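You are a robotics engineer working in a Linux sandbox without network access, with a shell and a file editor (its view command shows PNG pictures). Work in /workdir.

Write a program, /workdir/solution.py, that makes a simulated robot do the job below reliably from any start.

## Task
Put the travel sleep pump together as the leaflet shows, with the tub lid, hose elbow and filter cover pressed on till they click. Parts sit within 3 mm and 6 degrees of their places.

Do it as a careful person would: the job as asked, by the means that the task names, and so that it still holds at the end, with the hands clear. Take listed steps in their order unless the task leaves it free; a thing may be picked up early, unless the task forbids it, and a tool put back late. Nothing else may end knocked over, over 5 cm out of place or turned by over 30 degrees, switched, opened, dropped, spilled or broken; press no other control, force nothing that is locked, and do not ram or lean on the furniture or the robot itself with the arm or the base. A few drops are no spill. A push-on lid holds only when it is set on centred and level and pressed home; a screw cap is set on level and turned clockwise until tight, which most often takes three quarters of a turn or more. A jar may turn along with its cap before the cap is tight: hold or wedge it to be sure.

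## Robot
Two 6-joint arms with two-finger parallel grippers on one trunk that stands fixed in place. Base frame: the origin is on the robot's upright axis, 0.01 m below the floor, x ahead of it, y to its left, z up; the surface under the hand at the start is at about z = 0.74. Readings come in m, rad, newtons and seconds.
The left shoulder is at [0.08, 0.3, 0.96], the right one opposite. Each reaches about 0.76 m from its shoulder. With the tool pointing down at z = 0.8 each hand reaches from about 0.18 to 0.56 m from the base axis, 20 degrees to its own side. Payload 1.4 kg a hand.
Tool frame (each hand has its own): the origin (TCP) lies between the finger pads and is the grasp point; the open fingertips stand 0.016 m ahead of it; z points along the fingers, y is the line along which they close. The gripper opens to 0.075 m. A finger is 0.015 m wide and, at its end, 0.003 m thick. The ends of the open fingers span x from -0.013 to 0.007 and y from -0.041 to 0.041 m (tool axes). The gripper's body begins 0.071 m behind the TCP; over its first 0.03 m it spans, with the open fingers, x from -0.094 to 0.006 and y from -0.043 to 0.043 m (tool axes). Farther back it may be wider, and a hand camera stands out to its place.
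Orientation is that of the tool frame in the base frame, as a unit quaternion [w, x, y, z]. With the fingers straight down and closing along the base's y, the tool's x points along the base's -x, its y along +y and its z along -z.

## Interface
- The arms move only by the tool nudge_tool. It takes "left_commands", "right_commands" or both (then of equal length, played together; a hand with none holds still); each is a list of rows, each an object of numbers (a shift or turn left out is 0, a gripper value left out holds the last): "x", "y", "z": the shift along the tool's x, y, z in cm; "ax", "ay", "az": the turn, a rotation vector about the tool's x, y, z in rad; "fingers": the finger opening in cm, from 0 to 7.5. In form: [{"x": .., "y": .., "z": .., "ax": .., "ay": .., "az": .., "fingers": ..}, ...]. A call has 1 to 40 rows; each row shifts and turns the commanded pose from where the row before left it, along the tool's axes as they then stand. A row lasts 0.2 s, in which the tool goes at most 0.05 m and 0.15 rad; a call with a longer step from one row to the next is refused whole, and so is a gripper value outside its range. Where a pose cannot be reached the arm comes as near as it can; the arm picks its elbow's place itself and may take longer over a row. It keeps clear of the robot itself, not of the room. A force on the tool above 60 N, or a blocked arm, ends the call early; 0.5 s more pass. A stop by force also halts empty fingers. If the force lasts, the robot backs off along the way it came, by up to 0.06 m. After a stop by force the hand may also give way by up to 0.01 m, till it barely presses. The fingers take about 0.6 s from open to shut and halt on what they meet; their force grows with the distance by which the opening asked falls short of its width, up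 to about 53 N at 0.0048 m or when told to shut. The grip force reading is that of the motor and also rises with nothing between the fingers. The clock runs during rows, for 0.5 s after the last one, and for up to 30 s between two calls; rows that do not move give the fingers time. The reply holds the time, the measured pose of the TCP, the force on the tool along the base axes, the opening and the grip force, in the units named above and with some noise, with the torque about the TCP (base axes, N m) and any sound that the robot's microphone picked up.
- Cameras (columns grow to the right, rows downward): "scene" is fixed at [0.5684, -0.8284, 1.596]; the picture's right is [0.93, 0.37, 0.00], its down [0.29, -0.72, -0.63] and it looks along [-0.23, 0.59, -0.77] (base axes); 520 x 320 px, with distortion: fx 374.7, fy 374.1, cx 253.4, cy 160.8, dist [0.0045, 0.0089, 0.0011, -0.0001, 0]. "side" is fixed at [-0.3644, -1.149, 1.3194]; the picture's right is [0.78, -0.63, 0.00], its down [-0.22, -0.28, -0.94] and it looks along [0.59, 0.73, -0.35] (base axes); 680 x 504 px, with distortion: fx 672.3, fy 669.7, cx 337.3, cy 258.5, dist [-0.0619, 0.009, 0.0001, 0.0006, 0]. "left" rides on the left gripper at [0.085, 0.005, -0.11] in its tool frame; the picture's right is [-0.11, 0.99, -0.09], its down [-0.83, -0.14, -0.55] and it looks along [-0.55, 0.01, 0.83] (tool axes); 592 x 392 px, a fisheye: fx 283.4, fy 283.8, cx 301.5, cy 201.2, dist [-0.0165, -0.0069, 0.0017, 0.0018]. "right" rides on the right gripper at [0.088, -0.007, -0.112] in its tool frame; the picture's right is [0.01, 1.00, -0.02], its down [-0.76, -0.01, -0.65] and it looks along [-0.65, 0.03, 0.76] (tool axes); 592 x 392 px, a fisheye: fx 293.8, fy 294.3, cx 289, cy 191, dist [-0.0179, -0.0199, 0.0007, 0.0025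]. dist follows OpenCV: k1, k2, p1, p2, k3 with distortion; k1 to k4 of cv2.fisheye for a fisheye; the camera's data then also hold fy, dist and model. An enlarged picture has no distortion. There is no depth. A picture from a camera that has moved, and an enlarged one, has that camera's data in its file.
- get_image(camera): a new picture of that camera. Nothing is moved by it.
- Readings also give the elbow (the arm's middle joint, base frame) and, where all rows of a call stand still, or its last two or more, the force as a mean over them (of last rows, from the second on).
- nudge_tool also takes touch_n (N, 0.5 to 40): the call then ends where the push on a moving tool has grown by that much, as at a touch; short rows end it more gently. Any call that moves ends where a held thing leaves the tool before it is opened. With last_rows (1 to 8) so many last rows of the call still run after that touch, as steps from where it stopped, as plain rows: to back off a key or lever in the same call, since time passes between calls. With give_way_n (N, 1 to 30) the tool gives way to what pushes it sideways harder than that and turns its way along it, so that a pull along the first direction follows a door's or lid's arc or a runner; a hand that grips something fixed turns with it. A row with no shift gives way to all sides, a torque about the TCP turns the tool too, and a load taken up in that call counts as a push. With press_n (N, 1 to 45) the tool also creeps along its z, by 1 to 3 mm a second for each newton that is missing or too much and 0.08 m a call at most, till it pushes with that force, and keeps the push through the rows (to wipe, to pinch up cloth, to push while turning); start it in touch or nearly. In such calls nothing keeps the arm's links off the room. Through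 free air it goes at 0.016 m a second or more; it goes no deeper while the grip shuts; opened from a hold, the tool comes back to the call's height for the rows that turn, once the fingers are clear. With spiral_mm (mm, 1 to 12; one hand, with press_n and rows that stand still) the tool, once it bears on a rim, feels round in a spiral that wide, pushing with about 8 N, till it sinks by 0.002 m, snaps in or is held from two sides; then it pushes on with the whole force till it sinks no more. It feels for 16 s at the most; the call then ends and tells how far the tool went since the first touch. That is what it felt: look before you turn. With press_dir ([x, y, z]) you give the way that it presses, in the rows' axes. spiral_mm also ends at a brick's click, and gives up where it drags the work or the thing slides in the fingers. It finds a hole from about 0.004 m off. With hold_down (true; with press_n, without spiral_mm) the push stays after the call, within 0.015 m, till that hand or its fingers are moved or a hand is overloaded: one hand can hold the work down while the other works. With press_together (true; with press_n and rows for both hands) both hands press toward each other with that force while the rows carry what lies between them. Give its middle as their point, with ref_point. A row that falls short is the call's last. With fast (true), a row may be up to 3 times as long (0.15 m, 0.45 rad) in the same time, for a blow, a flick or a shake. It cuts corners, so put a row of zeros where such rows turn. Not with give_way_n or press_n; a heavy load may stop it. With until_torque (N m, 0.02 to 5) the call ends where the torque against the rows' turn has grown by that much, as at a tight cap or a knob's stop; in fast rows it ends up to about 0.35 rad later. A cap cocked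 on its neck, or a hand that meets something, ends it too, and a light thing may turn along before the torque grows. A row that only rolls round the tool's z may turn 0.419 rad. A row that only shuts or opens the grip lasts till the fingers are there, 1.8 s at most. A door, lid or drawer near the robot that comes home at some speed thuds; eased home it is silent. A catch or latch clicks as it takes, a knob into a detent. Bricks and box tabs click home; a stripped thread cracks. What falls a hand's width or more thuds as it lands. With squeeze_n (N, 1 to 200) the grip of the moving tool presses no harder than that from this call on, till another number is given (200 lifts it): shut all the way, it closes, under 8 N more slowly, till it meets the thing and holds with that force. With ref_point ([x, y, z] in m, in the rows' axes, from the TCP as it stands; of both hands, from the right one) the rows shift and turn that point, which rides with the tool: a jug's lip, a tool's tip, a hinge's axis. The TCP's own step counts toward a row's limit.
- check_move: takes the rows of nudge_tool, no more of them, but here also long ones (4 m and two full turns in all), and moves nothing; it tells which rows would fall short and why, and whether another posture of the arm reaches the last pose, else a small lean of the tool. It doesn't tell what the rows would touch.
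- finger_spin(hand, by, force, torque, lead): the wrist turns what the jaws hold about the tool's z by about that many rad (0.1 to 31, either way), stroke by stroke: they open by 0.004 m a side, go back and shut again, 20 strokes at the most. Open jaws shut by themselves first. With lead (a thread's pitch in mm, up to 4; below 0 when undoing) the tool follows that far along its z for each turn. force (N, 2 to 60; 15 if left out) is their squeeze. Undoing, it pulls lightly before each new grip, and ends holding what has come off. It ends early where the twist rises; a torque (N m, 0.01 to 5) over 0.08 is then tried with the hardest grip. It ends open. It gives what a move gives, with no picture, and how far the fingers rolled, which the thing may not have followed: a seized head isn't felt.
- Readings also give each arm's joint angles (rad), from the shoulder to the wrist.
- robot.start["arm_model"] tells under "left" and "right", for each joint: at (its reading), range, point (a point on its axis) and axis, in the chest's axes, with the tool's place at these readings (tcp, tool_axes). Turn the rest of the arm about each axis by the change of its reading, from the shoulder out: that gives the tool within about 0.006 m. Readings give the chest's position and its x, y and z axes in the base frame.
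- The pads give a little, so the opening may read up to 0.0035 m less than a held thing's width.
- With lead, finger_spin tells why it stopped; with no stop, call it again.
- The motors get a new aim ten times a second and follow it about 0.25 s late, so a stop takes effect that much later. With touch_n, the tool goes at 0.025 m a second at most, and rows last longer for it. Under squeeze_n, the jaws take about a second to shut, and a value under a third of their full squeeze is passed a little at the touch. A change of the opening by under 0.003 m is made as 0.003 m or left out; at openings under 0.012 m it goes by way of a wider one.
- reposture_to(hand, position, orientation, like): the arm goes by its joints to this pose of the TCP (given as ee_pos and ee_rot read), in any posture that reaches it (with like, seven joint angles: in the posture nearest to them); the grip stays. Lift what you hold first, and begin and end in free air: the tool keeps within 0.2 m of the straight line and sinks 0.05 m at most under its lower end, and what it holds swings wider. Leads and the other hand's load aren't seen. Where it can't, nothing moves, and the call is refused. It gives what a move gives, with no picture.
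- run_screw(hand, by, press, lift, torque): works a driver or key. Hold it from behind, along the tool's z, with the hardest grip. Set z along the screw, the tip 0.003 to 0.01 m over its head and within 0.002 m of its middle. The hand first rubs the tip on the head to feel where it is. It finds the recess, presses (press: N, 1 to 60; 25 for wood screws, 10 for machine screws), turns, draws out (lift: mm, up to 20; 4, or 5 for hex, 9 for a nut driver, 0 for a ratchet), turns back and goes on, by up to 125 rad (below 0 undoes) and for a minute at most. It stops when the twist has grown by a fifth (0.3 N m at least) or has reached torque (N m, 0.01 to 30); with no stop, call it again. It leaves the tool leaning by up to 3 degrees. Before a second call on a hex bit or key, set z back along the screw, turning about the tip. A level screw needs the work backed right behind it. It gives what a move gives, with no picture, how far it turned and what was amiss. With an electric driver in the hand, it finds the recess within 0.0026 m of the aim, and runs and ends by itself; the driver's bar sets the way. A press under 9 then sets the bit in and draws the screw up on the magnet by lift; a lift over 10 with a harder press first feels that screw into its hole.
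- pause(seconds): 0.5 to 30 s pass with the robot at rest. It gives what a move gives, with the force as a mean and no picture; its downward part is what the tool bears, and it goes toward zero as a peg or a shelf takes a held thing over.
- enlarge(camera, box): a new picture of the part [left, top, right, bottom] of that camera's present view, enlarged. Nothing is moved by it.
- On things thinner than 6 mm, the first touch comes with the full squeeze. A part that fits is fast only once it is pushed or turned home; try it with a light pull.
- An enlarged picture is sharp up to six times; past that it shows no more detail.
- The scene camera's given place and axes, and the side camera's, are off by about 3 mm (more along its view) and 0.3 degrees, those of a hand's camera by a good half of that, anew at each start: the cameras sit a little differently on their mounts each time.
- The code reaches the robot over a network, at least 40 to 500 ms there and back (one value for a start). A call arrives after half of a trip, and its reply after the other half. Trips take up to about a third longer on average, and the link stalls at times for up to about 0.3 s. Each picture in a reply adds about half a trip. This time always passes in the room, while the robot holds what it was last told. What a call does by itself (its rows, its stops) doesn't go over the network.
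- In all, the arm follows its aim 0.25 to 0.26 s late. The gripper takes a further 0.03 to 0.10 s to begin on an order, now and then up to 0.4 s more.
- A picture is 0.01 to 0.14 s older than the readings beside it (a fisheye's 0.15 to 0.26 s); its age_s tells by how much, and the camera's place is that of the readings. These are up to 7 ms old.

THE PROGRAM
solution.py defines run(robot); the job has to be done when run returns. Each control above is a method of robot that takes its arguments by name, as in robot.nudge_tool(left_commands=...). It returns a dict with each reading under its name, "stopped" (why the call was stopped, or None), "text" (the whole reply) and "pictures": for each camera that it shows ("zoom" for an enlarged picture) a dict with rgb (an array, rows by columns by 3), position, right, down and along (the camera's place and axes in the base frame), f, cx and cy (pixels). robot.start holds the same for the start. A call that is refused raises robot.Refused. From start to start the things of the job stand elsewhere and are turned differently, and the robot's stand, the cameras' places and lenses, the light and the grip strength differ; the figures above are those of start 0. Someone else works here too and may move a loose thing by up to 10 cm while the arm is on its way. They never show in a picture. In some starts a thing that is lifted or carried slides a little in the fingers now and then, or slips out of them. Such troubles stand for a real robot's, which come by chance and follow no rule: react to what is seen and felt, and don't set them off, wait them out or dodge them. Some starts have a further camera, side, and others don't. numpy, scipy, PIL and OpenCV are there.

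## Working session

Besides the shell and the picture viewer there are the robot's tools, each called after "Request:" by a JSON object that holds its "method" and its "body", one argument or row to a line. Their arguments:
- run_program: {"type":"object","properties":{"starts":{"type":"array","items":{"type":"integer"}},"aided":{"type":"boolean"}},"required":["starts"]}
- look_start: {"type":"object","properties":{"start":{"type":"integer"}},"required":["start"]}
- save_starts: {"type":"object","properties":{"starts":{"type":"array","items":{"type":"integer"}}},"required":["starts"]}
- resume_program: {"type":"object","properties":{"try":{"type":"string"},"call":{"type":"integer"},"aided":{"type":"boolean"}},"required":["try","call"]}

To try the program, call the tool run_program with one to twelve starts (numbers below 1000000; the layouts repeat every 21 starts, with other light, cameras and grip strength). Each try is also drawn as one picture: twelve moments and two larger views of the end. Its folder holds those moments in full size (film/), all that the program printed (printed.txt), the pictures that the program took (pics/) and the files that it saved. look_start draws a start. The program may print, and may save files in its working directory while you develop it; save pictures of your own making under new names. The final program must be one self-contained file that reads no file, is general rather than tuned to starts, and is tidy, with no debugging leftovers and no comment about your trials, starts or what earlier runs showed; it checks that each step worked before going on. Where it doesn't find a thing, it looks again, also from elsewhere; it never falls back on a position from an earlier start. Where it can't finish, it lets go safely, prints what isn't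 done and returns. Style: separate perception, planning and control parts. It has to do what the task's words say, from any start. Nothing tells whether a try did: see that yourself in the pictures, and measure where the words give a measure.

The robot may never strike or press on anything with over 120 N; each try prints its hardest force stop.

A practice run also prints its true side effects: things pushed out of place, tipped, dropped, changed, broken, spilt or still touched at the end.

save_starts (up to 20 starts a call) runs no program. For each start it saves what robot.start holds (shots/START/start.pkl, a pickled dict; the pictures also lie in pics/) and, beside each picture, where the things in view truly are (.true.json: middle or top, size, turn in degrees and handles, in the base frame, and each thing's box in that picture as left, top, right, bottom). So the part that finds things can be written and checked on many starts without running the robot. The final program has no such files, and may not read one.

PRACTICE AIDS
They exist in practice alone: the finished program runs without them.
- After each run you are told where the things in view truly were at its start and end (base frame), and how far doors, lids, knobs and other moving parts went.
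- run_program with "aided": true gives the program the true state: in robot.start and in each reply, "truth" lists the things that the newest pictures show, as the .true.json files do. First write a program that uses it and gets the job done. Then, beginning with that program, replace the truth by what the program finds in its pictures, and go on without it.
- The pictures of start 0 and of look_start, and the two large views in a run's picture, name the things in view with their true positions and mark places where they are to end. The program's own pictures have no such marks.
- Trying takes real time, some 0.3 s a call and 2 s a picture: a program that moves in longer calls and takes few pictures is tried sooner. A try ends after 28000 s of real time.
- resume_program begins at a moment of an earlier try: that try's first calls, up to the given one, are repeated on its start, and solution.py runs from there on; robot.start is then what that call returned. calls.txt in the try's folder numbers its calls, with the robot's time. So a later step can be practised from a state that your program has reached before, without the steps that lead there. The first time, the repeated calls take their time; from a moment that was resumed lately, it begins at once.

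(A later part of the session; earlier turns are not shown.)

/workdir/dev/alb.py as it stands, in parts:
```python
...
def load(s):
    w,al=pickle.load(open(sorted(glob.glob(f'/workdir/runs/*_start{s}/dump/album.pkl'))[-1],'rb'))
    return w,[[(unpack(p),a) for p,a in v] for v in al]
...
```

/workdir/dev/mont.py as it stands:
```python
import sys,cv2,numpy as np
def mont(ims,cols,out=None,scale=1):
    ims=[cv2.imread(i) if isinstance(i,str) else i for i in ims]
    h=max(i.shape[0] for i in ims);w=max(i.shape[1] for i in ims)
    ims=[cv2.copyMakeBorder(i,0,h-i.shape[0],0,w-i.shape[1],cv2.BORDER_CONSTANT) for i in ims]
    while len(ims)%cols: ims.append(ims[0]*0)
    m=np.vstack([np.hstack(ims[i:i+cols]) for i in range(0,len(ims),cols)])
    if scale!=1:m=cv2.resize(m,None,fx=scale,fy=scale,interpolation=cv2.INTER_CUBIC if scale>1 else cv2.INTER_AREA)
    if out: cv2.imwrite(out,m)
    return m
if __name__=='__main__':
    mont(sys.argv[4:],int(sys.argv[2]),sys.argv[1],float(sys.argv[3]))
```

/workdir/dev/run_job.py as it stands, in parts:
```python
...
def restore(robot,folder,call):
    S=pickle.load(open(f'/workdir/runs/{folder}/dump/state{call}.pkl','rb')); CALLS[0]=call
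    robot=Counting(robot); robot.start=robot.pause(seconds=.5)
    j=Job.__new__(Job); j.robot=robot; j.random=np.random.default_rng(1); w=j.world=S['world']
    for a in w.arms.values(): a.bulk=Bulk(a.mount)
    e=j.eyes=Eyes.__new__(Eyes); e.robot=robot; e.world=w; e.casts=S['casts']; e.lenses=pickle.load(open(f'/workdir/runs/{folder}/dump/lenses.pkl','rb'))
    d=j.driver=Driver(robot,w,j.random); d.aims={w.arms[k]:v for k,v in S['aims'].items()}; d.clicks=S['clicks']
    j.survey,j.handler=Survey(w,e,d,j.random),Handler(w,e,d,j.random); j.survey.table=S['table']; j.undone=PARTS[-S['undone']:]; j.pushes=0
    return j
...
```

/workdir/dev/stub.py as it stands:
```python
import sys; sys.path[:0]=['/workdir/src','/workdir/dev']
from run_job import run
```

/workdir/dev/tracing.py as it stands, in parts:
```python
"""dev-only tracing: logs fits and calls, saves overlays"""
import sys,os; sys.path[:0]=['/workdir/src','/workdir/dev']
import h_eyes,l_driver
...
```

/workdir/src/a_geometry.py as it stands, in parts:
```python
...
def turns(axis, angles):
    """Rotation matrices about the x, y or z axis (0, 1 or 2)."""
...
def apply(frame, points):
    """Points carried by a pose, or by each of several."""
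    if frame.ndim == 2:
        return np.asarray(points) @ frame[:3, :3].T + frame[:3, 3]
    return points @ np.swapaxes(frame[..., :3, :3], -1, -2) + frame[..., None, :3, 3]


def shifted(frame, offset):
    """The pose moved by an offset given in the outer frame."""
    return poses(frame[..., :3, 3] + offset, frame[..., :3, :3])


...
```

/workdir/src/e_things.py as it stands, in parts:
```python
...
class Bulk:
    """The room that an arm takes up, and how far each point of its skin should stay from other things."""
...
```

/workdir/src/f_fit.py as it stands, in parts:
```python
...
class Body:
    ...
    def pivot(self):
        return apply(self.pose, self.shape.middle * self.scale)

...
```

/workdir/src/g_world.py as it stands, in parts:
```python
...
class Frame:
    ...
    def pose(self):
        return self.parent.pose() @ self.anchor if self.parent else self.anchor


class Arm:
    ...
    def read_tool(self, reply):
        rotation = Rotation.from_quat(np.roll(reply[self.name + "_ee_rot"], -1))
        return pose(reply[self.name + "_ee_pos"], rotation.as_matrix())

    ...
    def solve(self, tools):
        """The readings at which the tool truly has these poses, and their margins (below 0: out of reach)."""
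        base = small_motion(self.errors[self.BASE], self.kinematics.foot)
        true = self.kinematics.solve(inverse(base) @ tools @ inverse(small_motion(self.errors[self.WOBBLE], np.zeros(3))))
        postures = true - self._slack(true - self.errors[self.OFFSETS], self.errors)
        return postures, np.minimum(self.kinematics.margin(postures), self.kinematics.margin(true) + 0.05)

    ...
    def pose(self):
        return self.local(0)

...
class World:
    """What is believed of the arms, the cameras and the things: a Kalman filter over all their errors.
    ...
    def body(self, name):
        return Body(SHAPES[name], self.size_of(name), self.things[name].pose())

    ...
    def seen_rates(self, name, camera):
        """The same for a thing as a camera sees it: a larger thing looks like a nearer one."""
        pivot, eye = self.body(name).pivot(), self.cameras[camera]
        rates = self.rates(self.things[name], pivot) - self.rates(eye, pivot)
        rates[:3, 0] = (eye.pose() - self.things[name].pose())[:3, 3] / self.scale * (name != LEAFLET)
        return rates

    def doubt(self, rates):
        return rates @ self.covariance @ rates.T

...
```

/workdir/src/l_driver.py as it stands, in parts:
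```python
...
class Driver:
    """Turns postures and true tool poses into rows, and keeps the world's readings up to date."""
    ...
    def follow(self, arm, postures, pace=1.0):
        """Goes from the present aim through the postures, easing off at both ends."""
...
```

```bash
cd /workdir
cat > dev/ctx.sh <<'EOF'
#!/bin/bash
# ctx.sh folder pattern before after
grep -m${5:-1} -B$3 -A$4 -F "$2" /workdir/runs/$1/trace.txt | cut -c1-${W:-112}
EOF
chmod +x dev/ctx.sh; dev/ctx.sh 023_start43 "[276]" 5 19; echo; dev/ctx.sh 023_start42 "[220]" 8 16 | grep -v travel; echo; dev/ctx.sh 023_start45 "[299]" 6 6
```

```text
  fit95 right tub lid sup 0.84 shown 0.65 [5.2 4.4 2.4|0.1 -0.2 0.5] 
t360 r set_fingers<pick z88.0 e(0 1 -0) F(5 0 0) o74.6 
t362 r settle<pick z74.7 e(-0 -0 2) F(-7 0 1) o74.6 
t363 r settle<pick z74.1 e(-0 0 2) F(-7 -1 0) o74.6 
  fit96 right tub lid sup 0.82 shown 0.67 [0.2 0.6 -0.5|0.0 0.1 0.0] 
## ! [276] the tub lid lies otherwise than was planned for
t367 r rise<back_off z168.1 e(1 1 -2) F(2 0 -1) o74.6 
== step tub lid call 277 cpu 86
## route lid R57(19,18)2.6 short 0.0 tcp [ 0.   3.1 24.7]
t372 l travel<stand_by z205.6 e(-1 0 0) F(-5 -1 1) o74.9 
t374 r set_fingers<pick z168.1 e(1 1 -2) F(3 1 -1) o74.6 
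t376 r travel<pick z91.9 e(0 -0 2) F(-3 -0 3) o74.6 
  fit97 right tub lid sup 0.85 shown 0.65 [-3.8 -4.4 -2.2|0.1 0.2 -0.4] 
t377 r set_fingers<pick z92.3 e(0 -0 2) F(-3 -0 -0) o74.6 
t379 r settle<pick z68.9 e(-1 1 -1) F(0 0 -2) o74.6 
  fit98 right tub lid sup 0.87 shown 0.66 [-0.0 -0.4 0.6|0.0 -0.0 -0.1] 
## ! [284] the tub lid lies otherwise than was planned for
t383 r rise<back_off z171.2 e(1 1 1) F(-4 1 -0) o74.6 
== step tub lid call 285 cpu 90
## route lid R57(25,25)2.6 short 0.0 tcp [ 0.   4.6 24.5]
t389 l travel<stand_by z215.8 e(0 -0 0) F(2 1 0) o74.9 
t390 r set_fingers<pick z171.2 e(1 1 1) F(-4 1 -1) o74.6 
t392 r travel<pick z90.6 e(-0 -0 2) F(1 1 1) o74.6 
  fit99 right tub lid sup 0.88 shown 0.67 [0.1 -0.5 -1.2|-0.1 0.1 -0.0] 
  fit100 scene tub lid sup 0.70 shown 0.21 [-0.7 3.5 1.8|0.3 -0.1 0.1] 

## HOME baffle
== step tub seal call 215 cpu 75
## route seal R7(4,0)3.4 short 3.0 tcp [-26.5  -4.1  20.9]
t319 r set_fingers<pick z121.7 e(0 1 -1) F(5 1 -0) o74.5 
  fit60 right tub seal sup 0.37 shown 0.72 [-4.2 15.8 -3.6|-0.7 3.9 5.2] REJECT
  fit61 scene tub seal sup 0.38 shown 0.90 [-20.5 3.7 -2.8|5.2 4.1 5.5] REJECT
## ! [220] the tub seal is not where it was
t327 r rise<back_off z168.5 e(0 1 -2) F(-0 1 -2) o74.5 
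  fit62 right tub seal sup 0.35 shown 0.83 [-21.4 5.4 0.8|-6.4 -12.5 5.4] REJECT
  fit63 right tub seal sup 0.36 shown 0.83 [-19.3 -0.2 -7.8|-0.4 1.6 0.4] REJECT
  search tub seal 3 views  1.5s [37 43 37] at [ 309 -486  758] [-39] at [ 286 -442  754]
== step tub seal call 245 cpu 88
## route seal R7(-2,-6)3.4 short 3.0 tcp [-26.5   2.5  20.8]
t382 r set_fingers<pick z250.6 e(1 -0 -1) F(4 -1 1) o74.5 

t404 r set_fingers<inspect z132.4 e(-0 1 -1) F(-1 -1 -2) o75.0 
  fit90 left pump sup 0.69 shown 0.55 [-0.1 -2.1 0.5|0.1 -0.0 -0.3] 
  fit91 right pump sup 0.72 shown 0.50 [0.4 0.7 0.1|0.1 -0.1 0.3] 
  fit92 scene pump sup 0.72 shown 0.67 [-0.3 0.1 0.1|-0.0 -0.0 -0.1] 
  fit93 left tub seal sup 0.89 shown 0.41 [-1.3 1.1 0.8|-0.5 -2.0 -0.2] REJECT
  fit94 right tub seal sup 0.88 shown 0.85 [-0.7 0.2 -0.6|-0.4 -2.5 -0.2] REJECT
## ! [299] the tub seal is not where it was
t408 r rise<back_off z168.9 e(0 -0 -1) F(-0 -1 -1) o75.0 
t412 r travel<view z210.4 e(-1 -0 1) F(3 2 1) o75.0 
  fit95 right tub seal sup 0.97 shown 0.83 [-0.6 -0.5 -1.1|-0.2 -2.9 -0.0] 
t419 r travel<view z207.8 e(0 1 1) F(-5 -5 -2) o75.0 
  fit96 right tub seal sup 0.95 shown 0.94 [0.2 0.2 0.2|0.0 -0.3 0.1] 
== step tub seal call 304 cpu 76
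```

```bash
cd /workdir && cat > dev/st.py <<'EOF'
import sys,pickle,glob,re; sys.path[:0]=['/workdir/src','/workdir/dev']
from o_job import *
np.set_printoptions(precision=1,suppress=True,linewidth=200)
def calls(folder): return sorted(int(re.findall(r'state(\d+)',f)[0]) for f in glob.glob(f'/workdir/runs/{folder}/dump/state*.pkl'))
def state(folder,call):
    w=pickle.load(open(f'/workdir/runs/{folder}/dump/state{call}.pkl','rb'))['world']
    for a in w.arms.values(): a.bulk=Bulk(a.mount)
    return w
PART={p.name.replace(' filter','').split()[-1][:4]:p for p in PARTS}
EOF
cat > /tmp/a.py <<'EOF'
import sys; sys.path.insert(0,'/workdir/dev')
from st import *
for f,lo,hi,h in(('023_start43',255,290,'right'),('023_start45',300,325,'left')):
  for c in calls(f):
    if lo<c<hi:
        w=state(f,c); a=w.arms[h]; print(f,c,w.body('tub lid').pivot()*1e3,w.body(PUMP).pivot()*1e3,a.posture/DEG,np.sqrt(np.diag(w.doubt(w.seen_rates(PUMP,h))))[:3]*1e3)
EOF
python /tmp/a.py; dev/ctx.sh 023_start45 "[315]" 6 12 | grep fit; dev/ctx.sh 023_start45 "[439]" 16 0;  dev/ctx.sh 023_start45 "[513]" 4 16; dev/ctx.sh 023_start44 "[320]" 4 5; dev/ctx.sh 023_start44 "[122]" 5 0
```

```text
023_start43 261 [ 597.3 -298.7  755.7] [512.8 -30.5 769.4] [ 26.9  60.2  40.9  64.3   8.  -30.7] [0.9 0.9 0.8]
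023_start43 268 [ 597.3 -298.7  755.7] [513.6 -32.1 769.3] [ 26.9  60.5  40.5  64.5   7.9 -30.7] [0.2 0.2 0.3]
023_start43 277 [ 601.7 -294.4  757.2] [512.9 -32.6 769. ] [  0.5  63.2  27.2  72.6   4.4 -14.9] [1.6 1.1 1.5]
023_start43 285 [ 598.  -299.   755.8] [512.9 -32.6 769. ] [ -0.2  58.1  36.8  64.    5.3 -15. ] [1.6 1.2 1.5]
023_start45 304 [577.7 160.1 759. ] [423.7 -37.7 771.7] [-61.2 -22.8 115.   71.3   3.9  44.3] [0.5 0.5 0.6]
023_start45 310 [577.7 160.1 759. ] [423.7 -37.7 771.7] [-61.4 -22.8 115.   71.2   4.1  44.2] [0.3 0.4 0.4]
023_start45 316 [581.4 154.6 759.5] [422.9 -37.  771.6] [-14.8  57.5  38.9  63.5  -2.8   2.4] [1.4 1.3 1.3]
023_start45 322 [577.4 160.8 759.3] [422.9 -37.1 771.6] [-15.   53.7  46.4  55.3  -3.4   2.2] [1.2 1.3 1.3]
  fit103 left tub lid sup 0.80 shown 0.66 [4.8 -6.7 0.6|-0.6 -0.2 -0.3] 
  fit104 scene tub lid sup 0.40 shown 0.70 [-0.9 2.0 2.3|0.3 -0.1 -0.0] REJECT
  fit105 left tub lid sup 0.83 shown 0.66 [-4.2 5.4 -1.3|0.1 0.3 0.4] 
  fit106 scene tub lid sup 0.69 shown 0.70 [0.2 1.9 0.6|0.2 -0.0 0.0] 
t613 r settle<pick z57.1 e(1 -1 2) F(-8 0 2) o42.0 
t614 r settle<pick z57.1 e(1 -1 2) F(-9 0 1) o42.0 
t615 r settle<pick z57.1 e(1 -1 2) F(-8 -1 2) o42.0 
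t616 r settle<pick z57.6 e(2 -1 2) F(-8 0 1) o42.0 
  fit140 right hose elbow sup 0.85 shown 0.71 [-0.2 0.5 -0.2|0.2 0.0 -0.1] 
  fit141 scene hose elbow sup 0.77 shown 0.55 [0.3 -0.4 0.1|0.0 -0.1 0.1] 
t619 r settle<pick z34.8 e(-2 -1 2) F(-6 0 2) o42.0 
t620 r settle<pick z34.9 e(-2 -1 3) F(-6 0 2) o42.0 
t621 r settle<pick z34.9 e(-2 -1 2) F(-6 0 1) o42.0 
t622 r settle<pick z34.9 e(-2 -1 3) F(-6 1 1) o42.0 
t623 r settle<pick z34.6 e(-2 -1 2) F(-7 -0 1) o42.0 
t624 r settle<pick z31.2 e(-1 -2 3) F(-0 -0 2) o42.0 
t625 r settle<pick z31.2 e(-1 -2 3) F(-1 -0 2) o42.0 
t626 r settle<pick z31.4 e(-1 -1 3) F(-7 0 2) o42.0 
t628 r settle<pick z31.3 e(-1 -1 3) F(-2 0 2) o42.0 
t629 r settle<pick z31.3 e(-1 -1 3) F(-2 0 1) o42.0 
## ! [439] the fingers did not get to the hose elbow
t790 r rise<let_go z62.8 e(-1 -1 -2) F(-0 1 -2) o28.3 
== step hose elbow call 512 cpu 197
## route elbo L48(-29,61)4.6 short 0.0 tcp [10.  10.5 40.6]
t795 l set_fingers<pick z296.7 e(1 -0 1) F(-3 2 -3) o75.0 
## ! [513] no way is free for the left arm
t798 r rise<back_off z167.8 e(0 -0 -2) F(-0 0 -2) o28.3 
== step hose elbow call 514 cpu 201
## route elbo L48(-26,63)4.6 short 0.0 tcp [ 8.7 10.5 39.3]
t804 l set_fingers<pick z296.7 e(1 -0 1) F(-2 2 -3) o75.0 
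## ! [515] no way is free for the left arm
t806 r rise<back_off z186.1 e(1 0 -2) F(-0 0 -3) o28.3 
== step hose elbow call 516 cpu 205
## route elbo L48(-29,61)4.6 short 0.0 tcp [ 8.7 10.5 37.1]
t811 l set_fingers<pick z296.7 e(1 -0 1) F(-2 3 -2) o75.0 
## ! [517] no way is free for the left arm
== step hose elbow call 517 cpu 209
## route elbo L48(-28,61)4.6 short 0.0 tcp [ 8.4 10.5 36.7]
t820 r travel<stand_by z316.6 e(0 0 -1) F(-2 2 -2) o28.3 
t821 l set_fingers<pick z296.7 e(1 -0 1) F(-2 3 -3) o75.0 
t825 l travel<pick z64.6 e(-2 2 1) F(1 -2 1) o75.0 
  fit158 left hose elbow sup 0.89 shown 0.84 [0.3 -0.6 2.3|0.1 -0.8 0.5] 
t457 l settle<pick z66.9 e(-0 0 1) F(-1 0 1) o23.8 
t459 l set_fingers<pick z66.4 e(0 -0 1) F(0 -0 2) o2.9 
t461 l rise<pick z110.3 e(-0 0 -1) F(0 -0 -2) o2.9 seat[1.0 -1.2 44.3|-0.1 -0.4 0.1]
  fit94 left baffle sup 0.77 shown 0.68 [-0.3 0.1 -0.9|0.5 0.9 -0.2] 
## ! [320] no way is free for the left arm
t463 l set_fingers<still_holds z110.3 e(-0 0 -1) F(-1 -1 -2) o2.9 seat[1.8 -1.3 43.4|-0.3 -1.4 -0.1]
t466 l rise<back_off z168.1 e(-0 -0 -2) F(1 0 -2) o2.9 
== step baffle call 322 cpu 93
## route baff L4(18,20)0.5 short 0.0 tcp [ 2.5 -0.1 47. ]
t468 l travel<place z144.3 e(-1 -0 2) F(2 0 1) o2.9 seat[1.2 0.5 77.5|-0.0 -0.3 -0.3]
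t174 l travel<stand_by z178.0 e(-2 0 2) F(-0 -1 2) o75.0 
t176 r set_fingers<pick z116.8 e(0 0 -2) F(0 -1 -2) o74.5 
t180 r travel<pick z99.2 e(-1 0 2) F(1 0 2) o74.5 
  fit34 right baffle sup 0.83 shown 1.00 [5.3 5.5 -0.6|0.6 -0.1 0.5] 
  fit35 scene baffle sup 0.42 shown 0.37 [-2.6 -2.4 -2.8|0.3 0.9 -0.1] REJECT
## ! [122] the baffle lies otherwise than was planned for
```

```bash
cd /workdir && python dev/mont.py view/a.jpg 2 0.75 $(for i in 95 96 97 98; do echo runs/023_start43/ov/$i.jpg; done); cat > /tmp/a.py <<'EOF'
import sys,json; sys.path.insert(0,'/workdir/dev')
from st import *
f='023_start43'; w=state(f,268); a=w.arms['right']
for p in sorted(glob.glob(f'/workdir/runs/{f}/pics/*.json')):
    n=int(p.split('/')[-1].split('_')[0])
    if 268<n<296:
        d=json.load(open(p)); print(n,{k:(np.round(v,3).tolist() if not isinstance(v,str) else v) for k,v in d.items()})
EOF
python /tmp/a.py
```

```text
275 {'position': [0.439, 0.186, 1.076], 'right': [-0.851, 0.216, -0.479], 'down': [0.339, 0.922, -0.186], 'along': [0.401, -0.32, -0.858], 'f': 739.8, 'cx': 160.9, 'cy': 539.3, 'age_s': 0.224}
276 {'position': [0.471, -0.195, 0.943], 'right': [-0.78, 0.618, -0.101], 'down': [0.283, 0.492, 0.823], 'along': [0.558, 0.613, -0.559], 'f': 347.1, 'cx': 96.9, 'cy': 414.6, 'age_s': 0.184}
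277 {'position': [0.799, -0.562, 1.571], 'right': [0.852, 0.523, 0.0], 'down': [0.407, -0.663, -0.629], 'along': [-0.329, 0.536, -0.778], 'f': 1200.5, 'cx': 225.3, 'cy': 104.1, 'age_s': 0.026}
278 {'position': [0.439, 0.186, 1.076], 'right': [-0.851, 0.216, -0.479], 'down': [0.339, 0.922, -0.186], 'along': [0.401, -0.32, -0.858], 'f': 1323.7, 'cx': 310.6, 'cy': 983.3, 'age_s': 0.203}
279 {'position': [0.471, -0.195, 0.943], 'right': [-0.78, 0.618, -0.101], 'down': [0.283, 0.492, 0.823], 'along': [0.558, 0.613, -0.559], 'f': 540.2, 'cx': 157.4, 'cy': 497.0, 'age_s': 0.197}
280 {'position': [0.799, -0.562, 1.571], 'right': [0.852, 0.523, 0.0], 'down': [0.407, -0.663, -0.629], 'along': [-0.329, 0.536, -0.778], 'f': 2218.9, 'cx': 230.7, 'cy': 0.9, 'age_s': 0.029}
285 {'position': [0.48, -0.163, 0.937], 'right': [-0.914, 0.39, -0.113], 'down': [0.122, 0.529, 0.84], 'along': [0.387, 0.754, -0.531], 'f': 381.7, 'cx': 218.4, 'cy': 411.0, 'age_s': 0.198}
295 {'position': [0.404, 0.195, 1.078], 'right': [-0.778, 0.585, -0.231], 'down': [0.611, 0.79, -0.056], 'along': [0.15, -0.185, -0.971], 'f': 724.9, 'cx': 598.8, 'cy': 518.3, 'age_s': 0.222}
```

View /workdir/view/a.jpg

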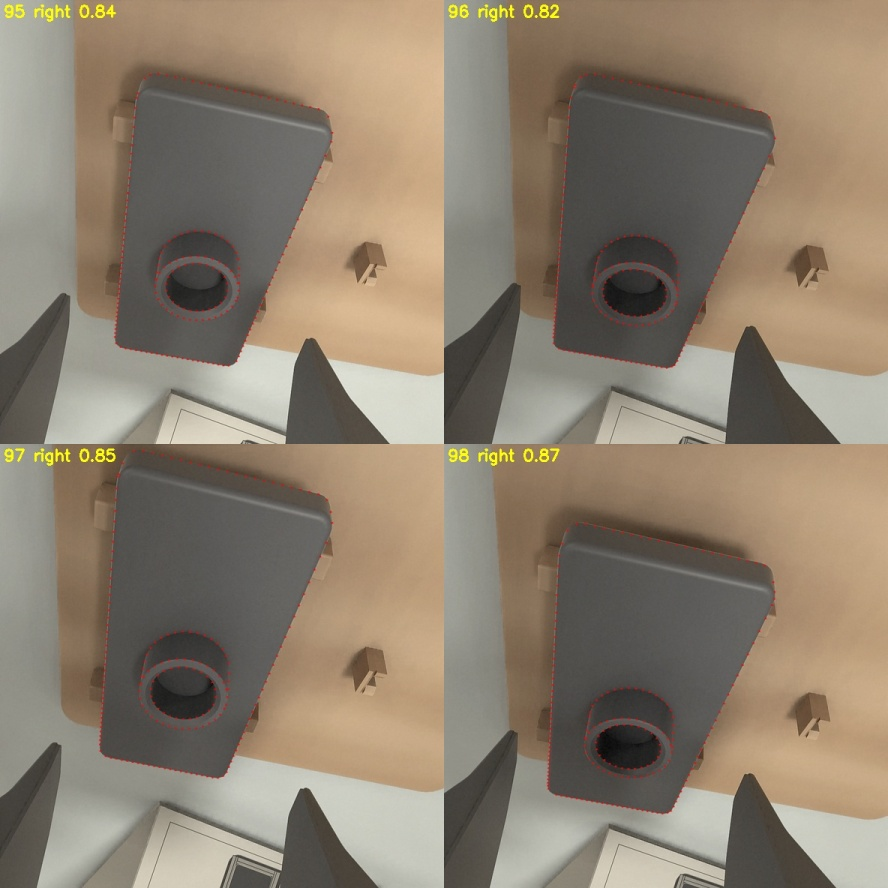

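```bash
cd /workdir && cat > dev/jumps.py <<'EOF'
import sys,re,numpy as np
for f in sys.argv[1:]:
    on=False; last={}; out=[]; n=0
    for l in open(f+'/trace.txt'):
        if l.startswith('== step'): on=True
        m=re.match(r't\d+ (\w) (\S+)',l)
        if m and 'set_fing' not in m[2]: last[m[1]]=m[2]
        m=re.match(r'  fit(\d+) (left|right) (.*) sup (\S+) shown (\S+) \[(.*)\|',l)
        if m and on and float(m[4])>.6:
            v=np.array(m[6].split(),float); n+=1
            if np.linalg.norm(v)>2.5: out.append(f"{m[1]}{m[2][0]} {m[3].split()[-1][:4]} {last[m[2][0]][:13]} {m[6]}")
    print(f,n,'; '.join(out))
EOF
python dev/jumps.py runs/023_*
```

```text
runs/023_start42 174 16r pump travel<place 2.6 0.4 -0.2; 17l pump travel<stand_ -5.8 -0.8 -0.7; 40l pump travel<stand_ -2.5 -0.3 -0.3; 53r baff rise<let_go -0.1 -2.4 -2.5; 157l pump travel<stand_ -1.4 -2.1 0.1; 162r filt travel<pick -5.5 -1.2 -1.0; 169l pump travel<stand_ 1.2 2.3 -0.4; 186r filt travel<pick -2.4 -1.0 -1.1; 248l pump travel<stand_ 1.9 1.6 -0.5; 251r filt rise<push -2.5 -2.5 -0.5; 253r filt travel<pick -0.3 -14.6 -5.9; 259r filt travel<pick 0.6 -2.7 4.9; 264r filt travel<pick 1.5 17.7 1.4; 289l pump travel<stand_ -3.2 -0.2 -0.1; 294r filt travel<pick -1.2 -15.8 0.7
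runs/023_start43 151 34r baff travel<pick 2.8 1.5 -2.3; 39r pump travel<place 2.5 3.7 2.2; 40l pump travel<stand_ -2.3 -2.3 -1.1; 76r pump rise<let_go 3.2 2.1 1.7; 82l pump travel<stand_ -2.8 -2.0 -0.6; 83r pump rise<push 2.2 2.2 0.1; 90r pump rise<push 2.7 0.4 0.4; 95r lid travel<pick 5.2 4.4 2.4; 97r lid travel<pick -3.8 -4.4 -2.2; 104l pump travel<stand_ -0.8 -2.4 0.0; 135r elbo travel<stand_ -3.8 0.7 2.1; 159l elbo travel<stand_ -0.5 0.8 2.4; 163l pump travel<stand_ -2.6 -1.7 -0.7; 164r pump rise<push 2.3 2.3 0.5; 176r pump travel<stand_ -2.2 -0.8 1.1; 196r pump travel<stand_ -4.0 2.3 0.2; 210r pump travel<stand_ -1.2 1.4 1.8; 212l filt rise<push -0.8 0.3 -3.9; 213r filt travel<stand_ 0.4 -1.5 -2.2; 231l cove rise<let_go 0.9 -1.4 -9.2
runs/023_start44 268 10r tub travel<pick -6.5 -2.6 4.8; 16r pump travel<place -2.2 -0.0 -1.3; 17l pump travel<stand_ 4.7 -4.2 0.9; 34r baff travel<pick 5.3 5.5 -0.6; 36r baff travel<pick 3.6 1.2 1.2; 63r baff rise<let_go 1.1 2.5 1.2; 73r pump travel<stand_ 2.8 1.9 1.5; 105l baff rise<let_go -1.1 -2.3 0.1; 183l elbo travel<pick -1.9 1.7 0.0; 195l elbo travel<pick 0.6 -3.3 1.0; 199r pump travel<stand_ 0.2 -1.7 -2.1; 240l filt travel<pick 2.6 1.7 3.3; 242l filt settle<pick 2.8 2.5 1.5; 321r pump travel<push 4.2 2.5 1.6; 322l pump travel<stand_ -2.8 -3.2 0.8; 323r pump rise<push 5.3 3.7 2.7; 337r pump rise<push 2.2 1.9 1.5; 339l filt travel<stand_ 0.2 -0.0 -2.5; 344r pump rise<push 3.4 0.8 0.9; 349r filt travel<pick -1.4 -2.8 -4.0; 391l pump travel<stand_ -1.1 -2.3 0.7; 392r pump rise<push 3.0 1.9 1.5; 398l pump travel<stand_ 1.9 2.1 -1.0; 418r filt travel<pick -0.9 -3.5 6.5
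runs/023_start45 161 16l tub travel<place -0.0 -0.2 -3.5; 28l baff travel<pick 0.6 3.7 -0.1; 83l pump travel<stand_ 3.0 1.5 0.2; 103l lid travel<pick 4.8 -6.7 0.6; 105l lid travel<pick -4.2 5.4 -1.3; 107l lid travel<pick 3.4 -1.6 0.5; 138r elbo travel<pick 0.9 3.2 -1.4; 142r elbo travel<pick 3.6 -2.6 1.9; 146r elbo travel<pick 2.5 1.2 0.1; 150r elbo rise<pick 1.8 -0.7 3.0; 153l elbo travel<stand_ -0.2 -1.5 -2.4; 177r filt travel<pick -2.0 1.5 0.4; 201r filt travel<pick -2.2 3.3 -0.0; 205r filt rise<pick 2.5 0.2 -0.1; 245l cove travel<stand_ 2.4 0.3 -8.7
```

```bash
cd /workdir && for s in 43 45; do awk '/== step filter cover/{f=1} f' runs/023_start$s/trace.txt | grep -E "lower|push_d" | cut -c1-110 | tail -n +5; done; python dev/mont.py view/a.jpg 3 0.7 runs/023_start44/ov/{62,63,105}.jpg runs/023_start43/ov/{229,231,232}.jpg; grep -E "fit(6[0-4]) " runs/023_start44/trace.txt
```

```text
t841 l lower<place z127.6 e(-1 1 1) F(2 -2 1) o56.9 seat[0.9 0.5 18.3|-0.1 -0.1 0.1]
t842 l lower<place z125.1 e(-1 1 2) F(2 -1 2) o56.9 seat[1.5 0.7 15.8|-0.1 -0.1 0.1]
t844 l lower<place z121.2 e(-1 1 1) F(2 -1 1) o56.9 seat[1.5 0.5 11.9|-0.2 -0.1 0.1]
t845 l lower<place z120.7 e(-1 1 3) F(4 -4 7) o56.9 seat[1.4 0.4 11.4|-0.2 -0.1 0.1]
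t846 l lower<place z119.9 e(-1 1 6) F(4 -3 10) o56.9 seat[1.5 0.5 10.7|-0.2 0.0 0.1]
t868 l push_down<push z132.3 e(3 -2 6) F(5 -2 8) o0.0 
t870 l push_down<push z130.9 e(8 -5 12) F(-5 4 10) o0.0 
t872 l push_down<push z129.2 e(12 -7 17) F(1 -2 16) o0.0 
t874 l push_down<push z128.2 e(17 -11 23) F(-5 3 20) o0.0 
t876 l push_down<push z124.7 e(20 -13 26) F(-4 2 25) o0.0 
t878 l push_down<push z119.4 e(24 -15 27) F(-4 2 27) o0.0 
t880 l push_down<push z117.6 e(29 -17 32) F(0 2 33) o0.0 
t882 l push_down<push z115.8 e(33 -21 36) F(1 0 38) o0.0  heard: snap
t1070 r lower<place z128.5 e(-1 0 1) F(-1 -2 1) o35.9 seat[-1.1 0.2 20.3|-0.1 0.2 0.3]
t1071 r lower<place z126.2 e(-1 0 2) F(-1 -1 1) o35.9 seat[-0.9 0.1 18.0|-0.1 0.2 0.3]
t1072 r lower<place z122.3 e(-2 0 1) F(0 0 2) o35.9 seat[-2.0 -0.1 14.1|-0.1 0.2 0.3]
t1074 r lower<place z120.0 e(-2 0 2) F(-0 -0 2) o35.9 seat[-1.8 -0.1 11.8|-0.1 0.0 0.3]
t1075 r lower<place z118.4 e(-2 0 3) F(0 -1 7) o35.9 seat[-1.9 -0.2 10.2|-0.1 0.2 0.3]
t1076 r lower<place z117.9 e(-2 -0 6) F(1 1 10) o35.9 seat[-2.4 -0.4 9.7|-0.1 0.2 0.4]
t1105 r push_down<push z134.7 e(0 -0 3) F(-2 -1 4) o0.0 
t1106 r push_down<push z133.9 e(2 1 7) F(4 2 12) o0.0 
t1107 r push_down<push z132.9 e(3 1 11) F(3 2 16) o0.0 
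t1108 r push_down<push z131.4 e(4 3 14) F(-2 -1 19) o0.0 
t1110 r push_down<push z129.5 e(6 4 17) F(-1 1 23) o0.0  heard: snap
  fit60 left pump sup 0.80 shown 0.55 [0.0 -0.0 -0.1|0.1 -0.0 -0.0] 
  fit61 right pump sup 0.75 shown 0.47 [-1.3 1.1 0.6|0.0 -0.1 0.2] 
  fit62 scene pump sup 0.77 shown 0.59 [0.1 0.1 -0.2|0.0 0.0 -0.0] 
  fit63 right baffle sup 0.81 shown 0.56 [1.1 2.5 1.2|5.5 -1.6 -0.0] 
  fit64 scene baffle sup 0.47 shown 0.43 [0.4 0.5 0.8|-1.4 -0.1 0.2] REJECT
```

View /workdir/view/a.jpg

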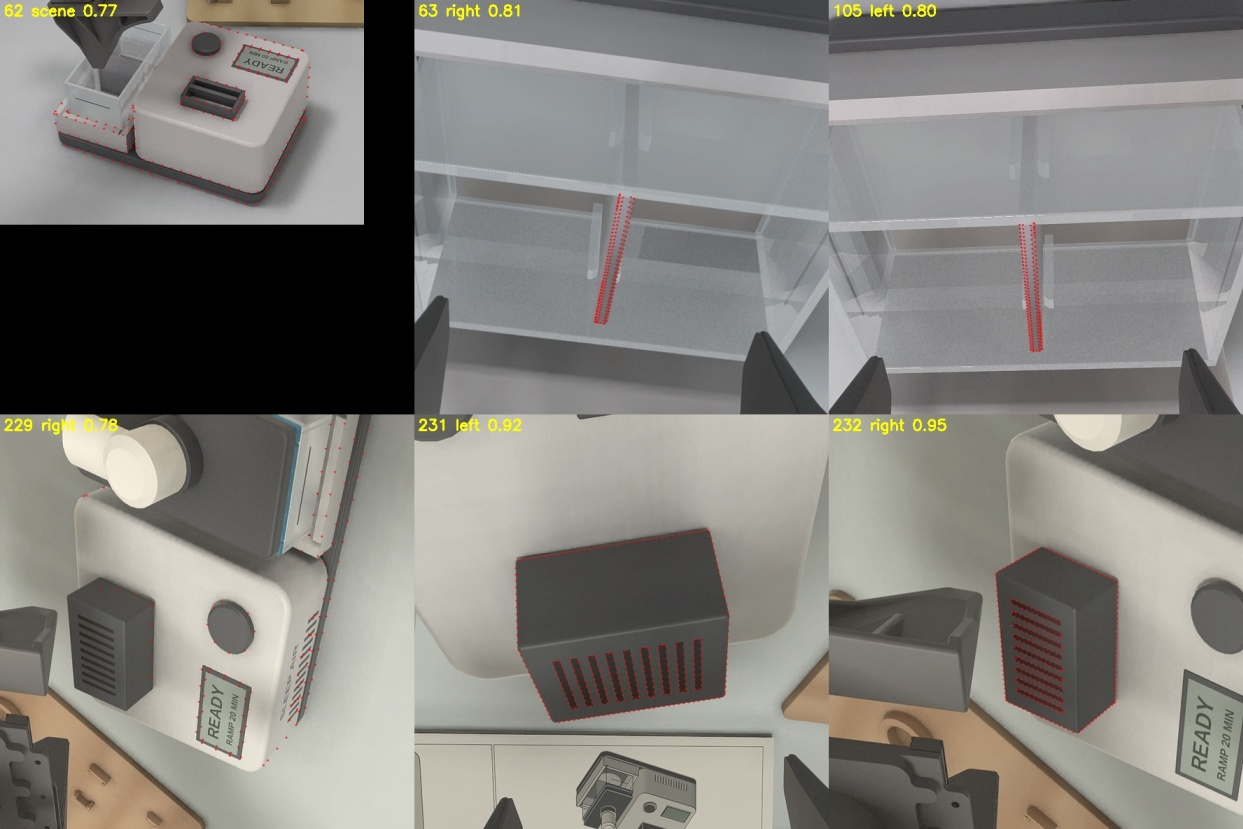

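```bash
cd /workdir && cat > solution.py <<'EOF'
import sys; sys.path[:0]=['/workdir/src','/workdir/dev']
from run_job import *
def run(robot):
    rnd=np.random.default_rng(0); w=World(robot.start); d=Driver(robot,w,rnd); arm=w.arms['right']; kin=arm.kinematics; res={}
    POL=[(0,1),(.5,.25),(.8,.25),(.8,.5),(.5,.1)]
    for place,(x,y,tl,yaw) in enumerate([(.40,-.25,5,40),(.52,-.1,28,-70),(.58,-.3,25,0)]):
      for rep in range(3):
        for g,leak in POL:
            az=math.atan2(y+.3,x-.08); T=pose((x,y,.95),turns(2,az)@turns(1,-(tl+12)*DEG)@turns(2,yaw*DEG)@FINGERS_DOWN)
            d.follow(arm,[kin.solve(shifted(T,(-.03,.05*(-1)**rep,.03))),kin.solve(shifted(T,.02*UP))])
            bias=np.zeros(6); E=[]
            for h in (5,5.2,4.9,2.5,2.7,0,-3,-6,-9):
                q=kin.solve(shifted(T,h*MM*UP)); d.follow(arm,[q+bias],.25)
                bias=np.clip((1-leak)*bias+g*(q-arm.posture),-.04,.04)
                t=arm.read_tool(d.reply); E.append(np.linalg.norm((apply(t,(0,0,.03))-apply(T,(0,0,.03)))[:2])*1e3)
            res.setdefault((g,leak),[]).append(E)
    np.set_printoptions(precision=2)
    for k,v in res.items(): print(k,np.sqrt((np.array(v)**2).mean(0)),'max %.1f'%np.array(v)[:,5:].max())
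EOF
```

```text
(no output)
```

Request:
{"method": "run_program", "body": {
  "starts": [43,45]
}}

```text
start 43: the program ran to its end; ended at 569 s after 450 calls; force stops 0; side effects: none; picture: runs/027_start43/film.png
truly, at the start (base frame, m): travel sleep pump middle [0.516, -0.035, 0.767], turned -77.0 degrees; water tub middle [0.459, -0.399, 0.758], turned -2.0 degrees; baffle middle [0.56, -0.216, 0.754], turned -65.0 degrees; tub seal middle [0.457, -0.24, 0.741], turned -75.0 degrees; pleated filter middle [0.494, 0.268, 0.744], turned -120.0 degrees; coarse filter middle [0.475, 0.202, 0.744], turned -78.0 degrees; tub lid middle [0.599, -0.299, 0.756], turned -75.0 degrees; hose elbow middle [0.546, 0.21, 0.741], turned 89.0 degrees; filter cover middle [0.464, 0.292, 0.744], turned 158.0 degrees; parts board middle [0.528, -0.27, 0.732], turned -75.0 degrees; parts board middle [0.604, 0.273, 0.73], turned -101.0 degrees
truly, at the end (base frame, m): travel sleep pump middle [0.516, -0.035, 0.767], turned -77.0 degrees; water tub middle [0.459, -0.399, 0.758], turned -2.0 degrees; baffle middle [0.56, -0.216, 0.754], turned -65.0 degrees; tub seal middle [0.457, -0.24, 0.741], turned -75.0 degrees; pleated filter middle [0.494, 0.268, 0.744], turned -120.0 degrees; coarse filter middle [0.475, 0.202, 0.744], turned -78.0 degrees; tub lid middle [0.599, -0.299, 0.756], turned -75.0 degrees; hose elbow middle [0.546, 0.21, 0.741], turned 89.0 degrees; filter cover middle [0.464, 0.292, 0.744], turned 158.0 degrees; parts board middle [0.528, -0.27, 0.732], turned -75.0 degrees; leaflet middle [0.825, -0.055, 0.854], turned -93.0 degrees; parts board middle [0.604, 0.273, 0.73], turned -101.0 degrees
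(0, 1) [1.68 1.64 1.71 1.67 1.67 1.72 1.59 1.44 1.78] max 2.6
(0.5, 0.25) [1.37 1.04 0.76 0.78 0.94 0.8  0.98 1.03 0.9 ] max 2.3
(0.8, 0.25) [1.41 1.06 0.62 1.08 0.73 0.98 0.49 0.6  0.85] max 1.9
(0.8, 0.5) [1.78 0.74 0.67 0.94 0.98 0.92 0.67 0.69 0.88] max 1.4
(0.5, 0.1) [1.42 1.28 0.79 0.47 0.57 0.79 0.64 0.61 0.59] max 1.4

start 45: the program ran to its end; ended at 610 s after 450 calls; force stops 0; side effects: none; picture: runs/027_start45/film.png
truly, at the start (base frame, m): travel sleep pump middle [0.429, -0.042, 0.768], turned 176.0 degrees; water tub middle [0.408, 0.198, 0.759], turned 93.0 degrees; baffle middle [0.595, 0.247, 0.754], turned -8.0 degrees; tub seal middle [0.509, 0.292, 0.741], turned 68.0 degrees; pleated filter middle [0.502, -0.341, 0.744], turned -13.0 degrees; coarse filter middle [0.604, -0.253, 0.744], turned 94.0 degrees; tub lid middle [0.587, 0.155, 0.756], turned 70.0 degrees; hose elbow middle [0.651, -0.368, 0.741], turned -30.0 degrees; filter cover middle [0.49, -0.237, 0.746], turned -101.0 degrees; parts board middle [0.546, 0.229, 0.731], turned -108.0 degrees; parts board middle [0.593, -0.279, 0.729], turned -87.0 degrees
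truly, at the end (base frame, m): travel sleep pump middle [0.429, -0.042, 0.768], turned 176.0 degrees; water tub middle [0.408, 0.198, 0.759], turned 93.0 degrees; baffle middle [0.595, 0.247, 0.754], turned -8.0 degrees; tub seal middle [0.509, 0.292, 0.741], turned 68.0 degrees; pleated filter middle [0.502, -0.341, 0.744], turned -13.0 degrees; coarse filter middle [0.604, -0.253, 0.744], turned 94.0 degrees; tub lid middle [0.587, 0.155, 0.756], turned 70.0 degrees; hose elbow middle [0.651, -0.368, 0.741], turned -30.0 degrees; filter cover middle [0.49, -0.237, 0.746], turned -101.0 degrees; parts board middle [0.593, -0.279, 0.729], turned -87.0 degrees; leaflet middle [0.826, 0.007, 0.853], turned -79.0 degrees; parts board middle [0.546, 0.229, 0.731], turned -108.0 degrees
(0, 1) [2.07 2.15 2.18 2.15 2.23 1.89 2.11 2.2  1.73] max 3.1
(0.5, 0.25) [2.23 1.35 1.06 0.94 0.82 0.91 0.74 0.94 1.21] max 1.8
(0.8, 0.25) [2.03 1.02 0.69 0.68 0.8  0.94 1.08 0.87 0.83] max 1.9
(0.8, 0.5) [1.91 0.8  0.94 1.16 0.98 1.07 1.23 1.06 1.42] max 2.3
(0.5, 0.1) [2.24 1.33 0.87 0.78 0.88 0.67 1.02 0.71 0.9 ] max 1.4
```

```bash
cd /workdir; cp dev/stub.py solution.py; dev/ctx.sh 023_start44 "[1110]" 9 10; tail -22 runs/023_start44/trace.txt | head -14 | cut -c1-130
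```

```text
t1437 r settle<pick z117.5 e(0 -0 1) F(-1 -0 2) o62.8 
t1440 r set_fingers<pick z116.4 e(-0 -0 -0) F(-0 1 0) o42.4 
t1442 r rise<pick z157.9 e(-0 -2 -4) F(1 2 -1) o42.4 seat[-0.2 -4.9 47.6|4.0 0.5 -0.6]
  fit353 right coarse filter sup 0.93 shown 0.88 [0.0 0.1 -1.3|-3.4 1.3 -0.1] 
  fit354 scene coarse filter sup 0.83 shown 0.69 [0.8 0.3 -0.9|0.2 0.4 0.3] 
t1444 r travel<place z144.5 e(-0 -0 1) F(0 -0 1) o42.4 seat[-0.7 -0.0 32.9|0.5 0.4 -0.1]
  fit355 right pump sup 0.29 shown 0.35 [-3.3 6.2 -0.4|0.6 -0.3 -0.1] REJECT
  fit356 left pump sup 0.33 shown 0.54 [-0.0 7.2 -0.6|0.1 -0.3 -0.8] REJECT
  fit357 scene pump sup 0.31 shown 0.47 [-2.1 1.0 0.0|-0.1 0.2 -1.1] REJECT
## ! [1110] the pump is not where it was
t1446 r set_fingers<still_holds z144.5 e(-0 -0 1) F(0 0 2) o42.4 seat[-0.7 -0.0 32.9|0.5 0.4 -0.1]
t1448 r rise<back_off z167.9 e(1 0 -2) F(1 0 -0) o42.4 seat[-0.2 0.5 56.2|0.5 0.4 -0.1]
  fit358 scene pump sup 0.85 shown 0.53 [0.0 0.0 0.2|-0.1 0.1 -0.0] 
t1451 l travel<view z263.0 e(-0 -0 1) F(-0 -1 2) o74.5 
  fit359 left pump sup 0.76 shown 0.58 [-0.1 0.2 0.3|0.0 0.1 -0.0] 
== step coarse filter call 1115 cpu 190
## route coar R43(27,26)0.7 short 3.0 tcp [ -0.2 -10.   30.7]
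t1454 r travel<place z141.3 e(-1 -0 -2) F(5 2 -0) o42.4 seat[-1.7 -0.8 29.5|-0.1 0.4 -0.1]
  fit360 right pump sup 0.73 shown 0.40 [0.5 -0.3 -0.8|-0.2 0.1 -0.1] 
  fit361 left pump sup 0.79 shown 0.59 [-0.6 0.2 0.4|-0.0 0.1 0.1] 
t1659 r set_fingers<pick z125.6 e(1 -1 -0) F(1 1 4) o42.1 
t1662 r rise<pick z166.8 e(2 -1 -4) F(-1 -0 -1) o22.3 seat[0.6 -4.1 53.5|-2.1 -1.7 -2.0] stopped in row 8 (right hand): the held t
t1662 l rest<rise z268.7 e(0 0 0) F(-0 1 1) o74.5 
t1663 r rest<rise z166.1 e(-0 0 0) F(4 2 0) o0.0 seat[-0.9 -5.0 52.8|-2.2 -1.4 -1.8]
t1678 r travel<put_back z168.6 e(-0 -1 -2) F(2 1 -1) o0.0 seat[-1.9 -4.5 55.2|-2.0 -1.6 -1.8]
t1680 r settle<put_back z152.2 e(-0 -0 1) F(-0 -0 1) o0.0 seat[-2.4 -3.8 38.8|-2.0 -1.6 -1.6]
t1682 r lower<put_back z150.7 e(-0 -1 1) F(-0 -1 1) o0.0 seat[-1.9 -4.2 37.3|-2.0 -1.6 -1.8]
t1683 r lower<put_back z147.9 e(-0 -1 2) F(0 -0 2) o0.0 seat[-2.3 -4.1 34.5|-2.0 -1.6 -1.6]
t1684 r lower<put_back z143.8 e(-1 -1 1) F(2 -0 0) o0.0 seat[-2.4 -4.4 30.5|-2.1 -1.6 -1.6]
t1685 r lower<put_back z141.0 e(-1 -0 1) F(-2 -2 0) o0.0 seat[-2.7 -3.7 27.6|-2.0 -1.6 -1.6]
t1687 r lower<put_back z137.8 e(-1 -0 1) F(0 -1 2) o0.0 seat[-2.5 -3.6 24.4|-2.0 -1.6 -1.6]
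t1688 r lower<put_back z135.3 e(-1 0 1) F(-3 -2 0) o0.0 seat[-2.8 -3.2 21.9|-2.1 -1.6 -1.6]
t1689 r lower<put_back z131.9 e(-0 0 1) F(-0 -1 2) o0.0 seat[-2.5 -3.3 18.5|-2.0 -1.6 -1.6]
t1690 r lower<put_back z129.0 e(-1 -0 1) F(1 -1 2) o0.0 seat[-2.7 -3.6 15.6|-2.1 -1.7 -1.5]
```

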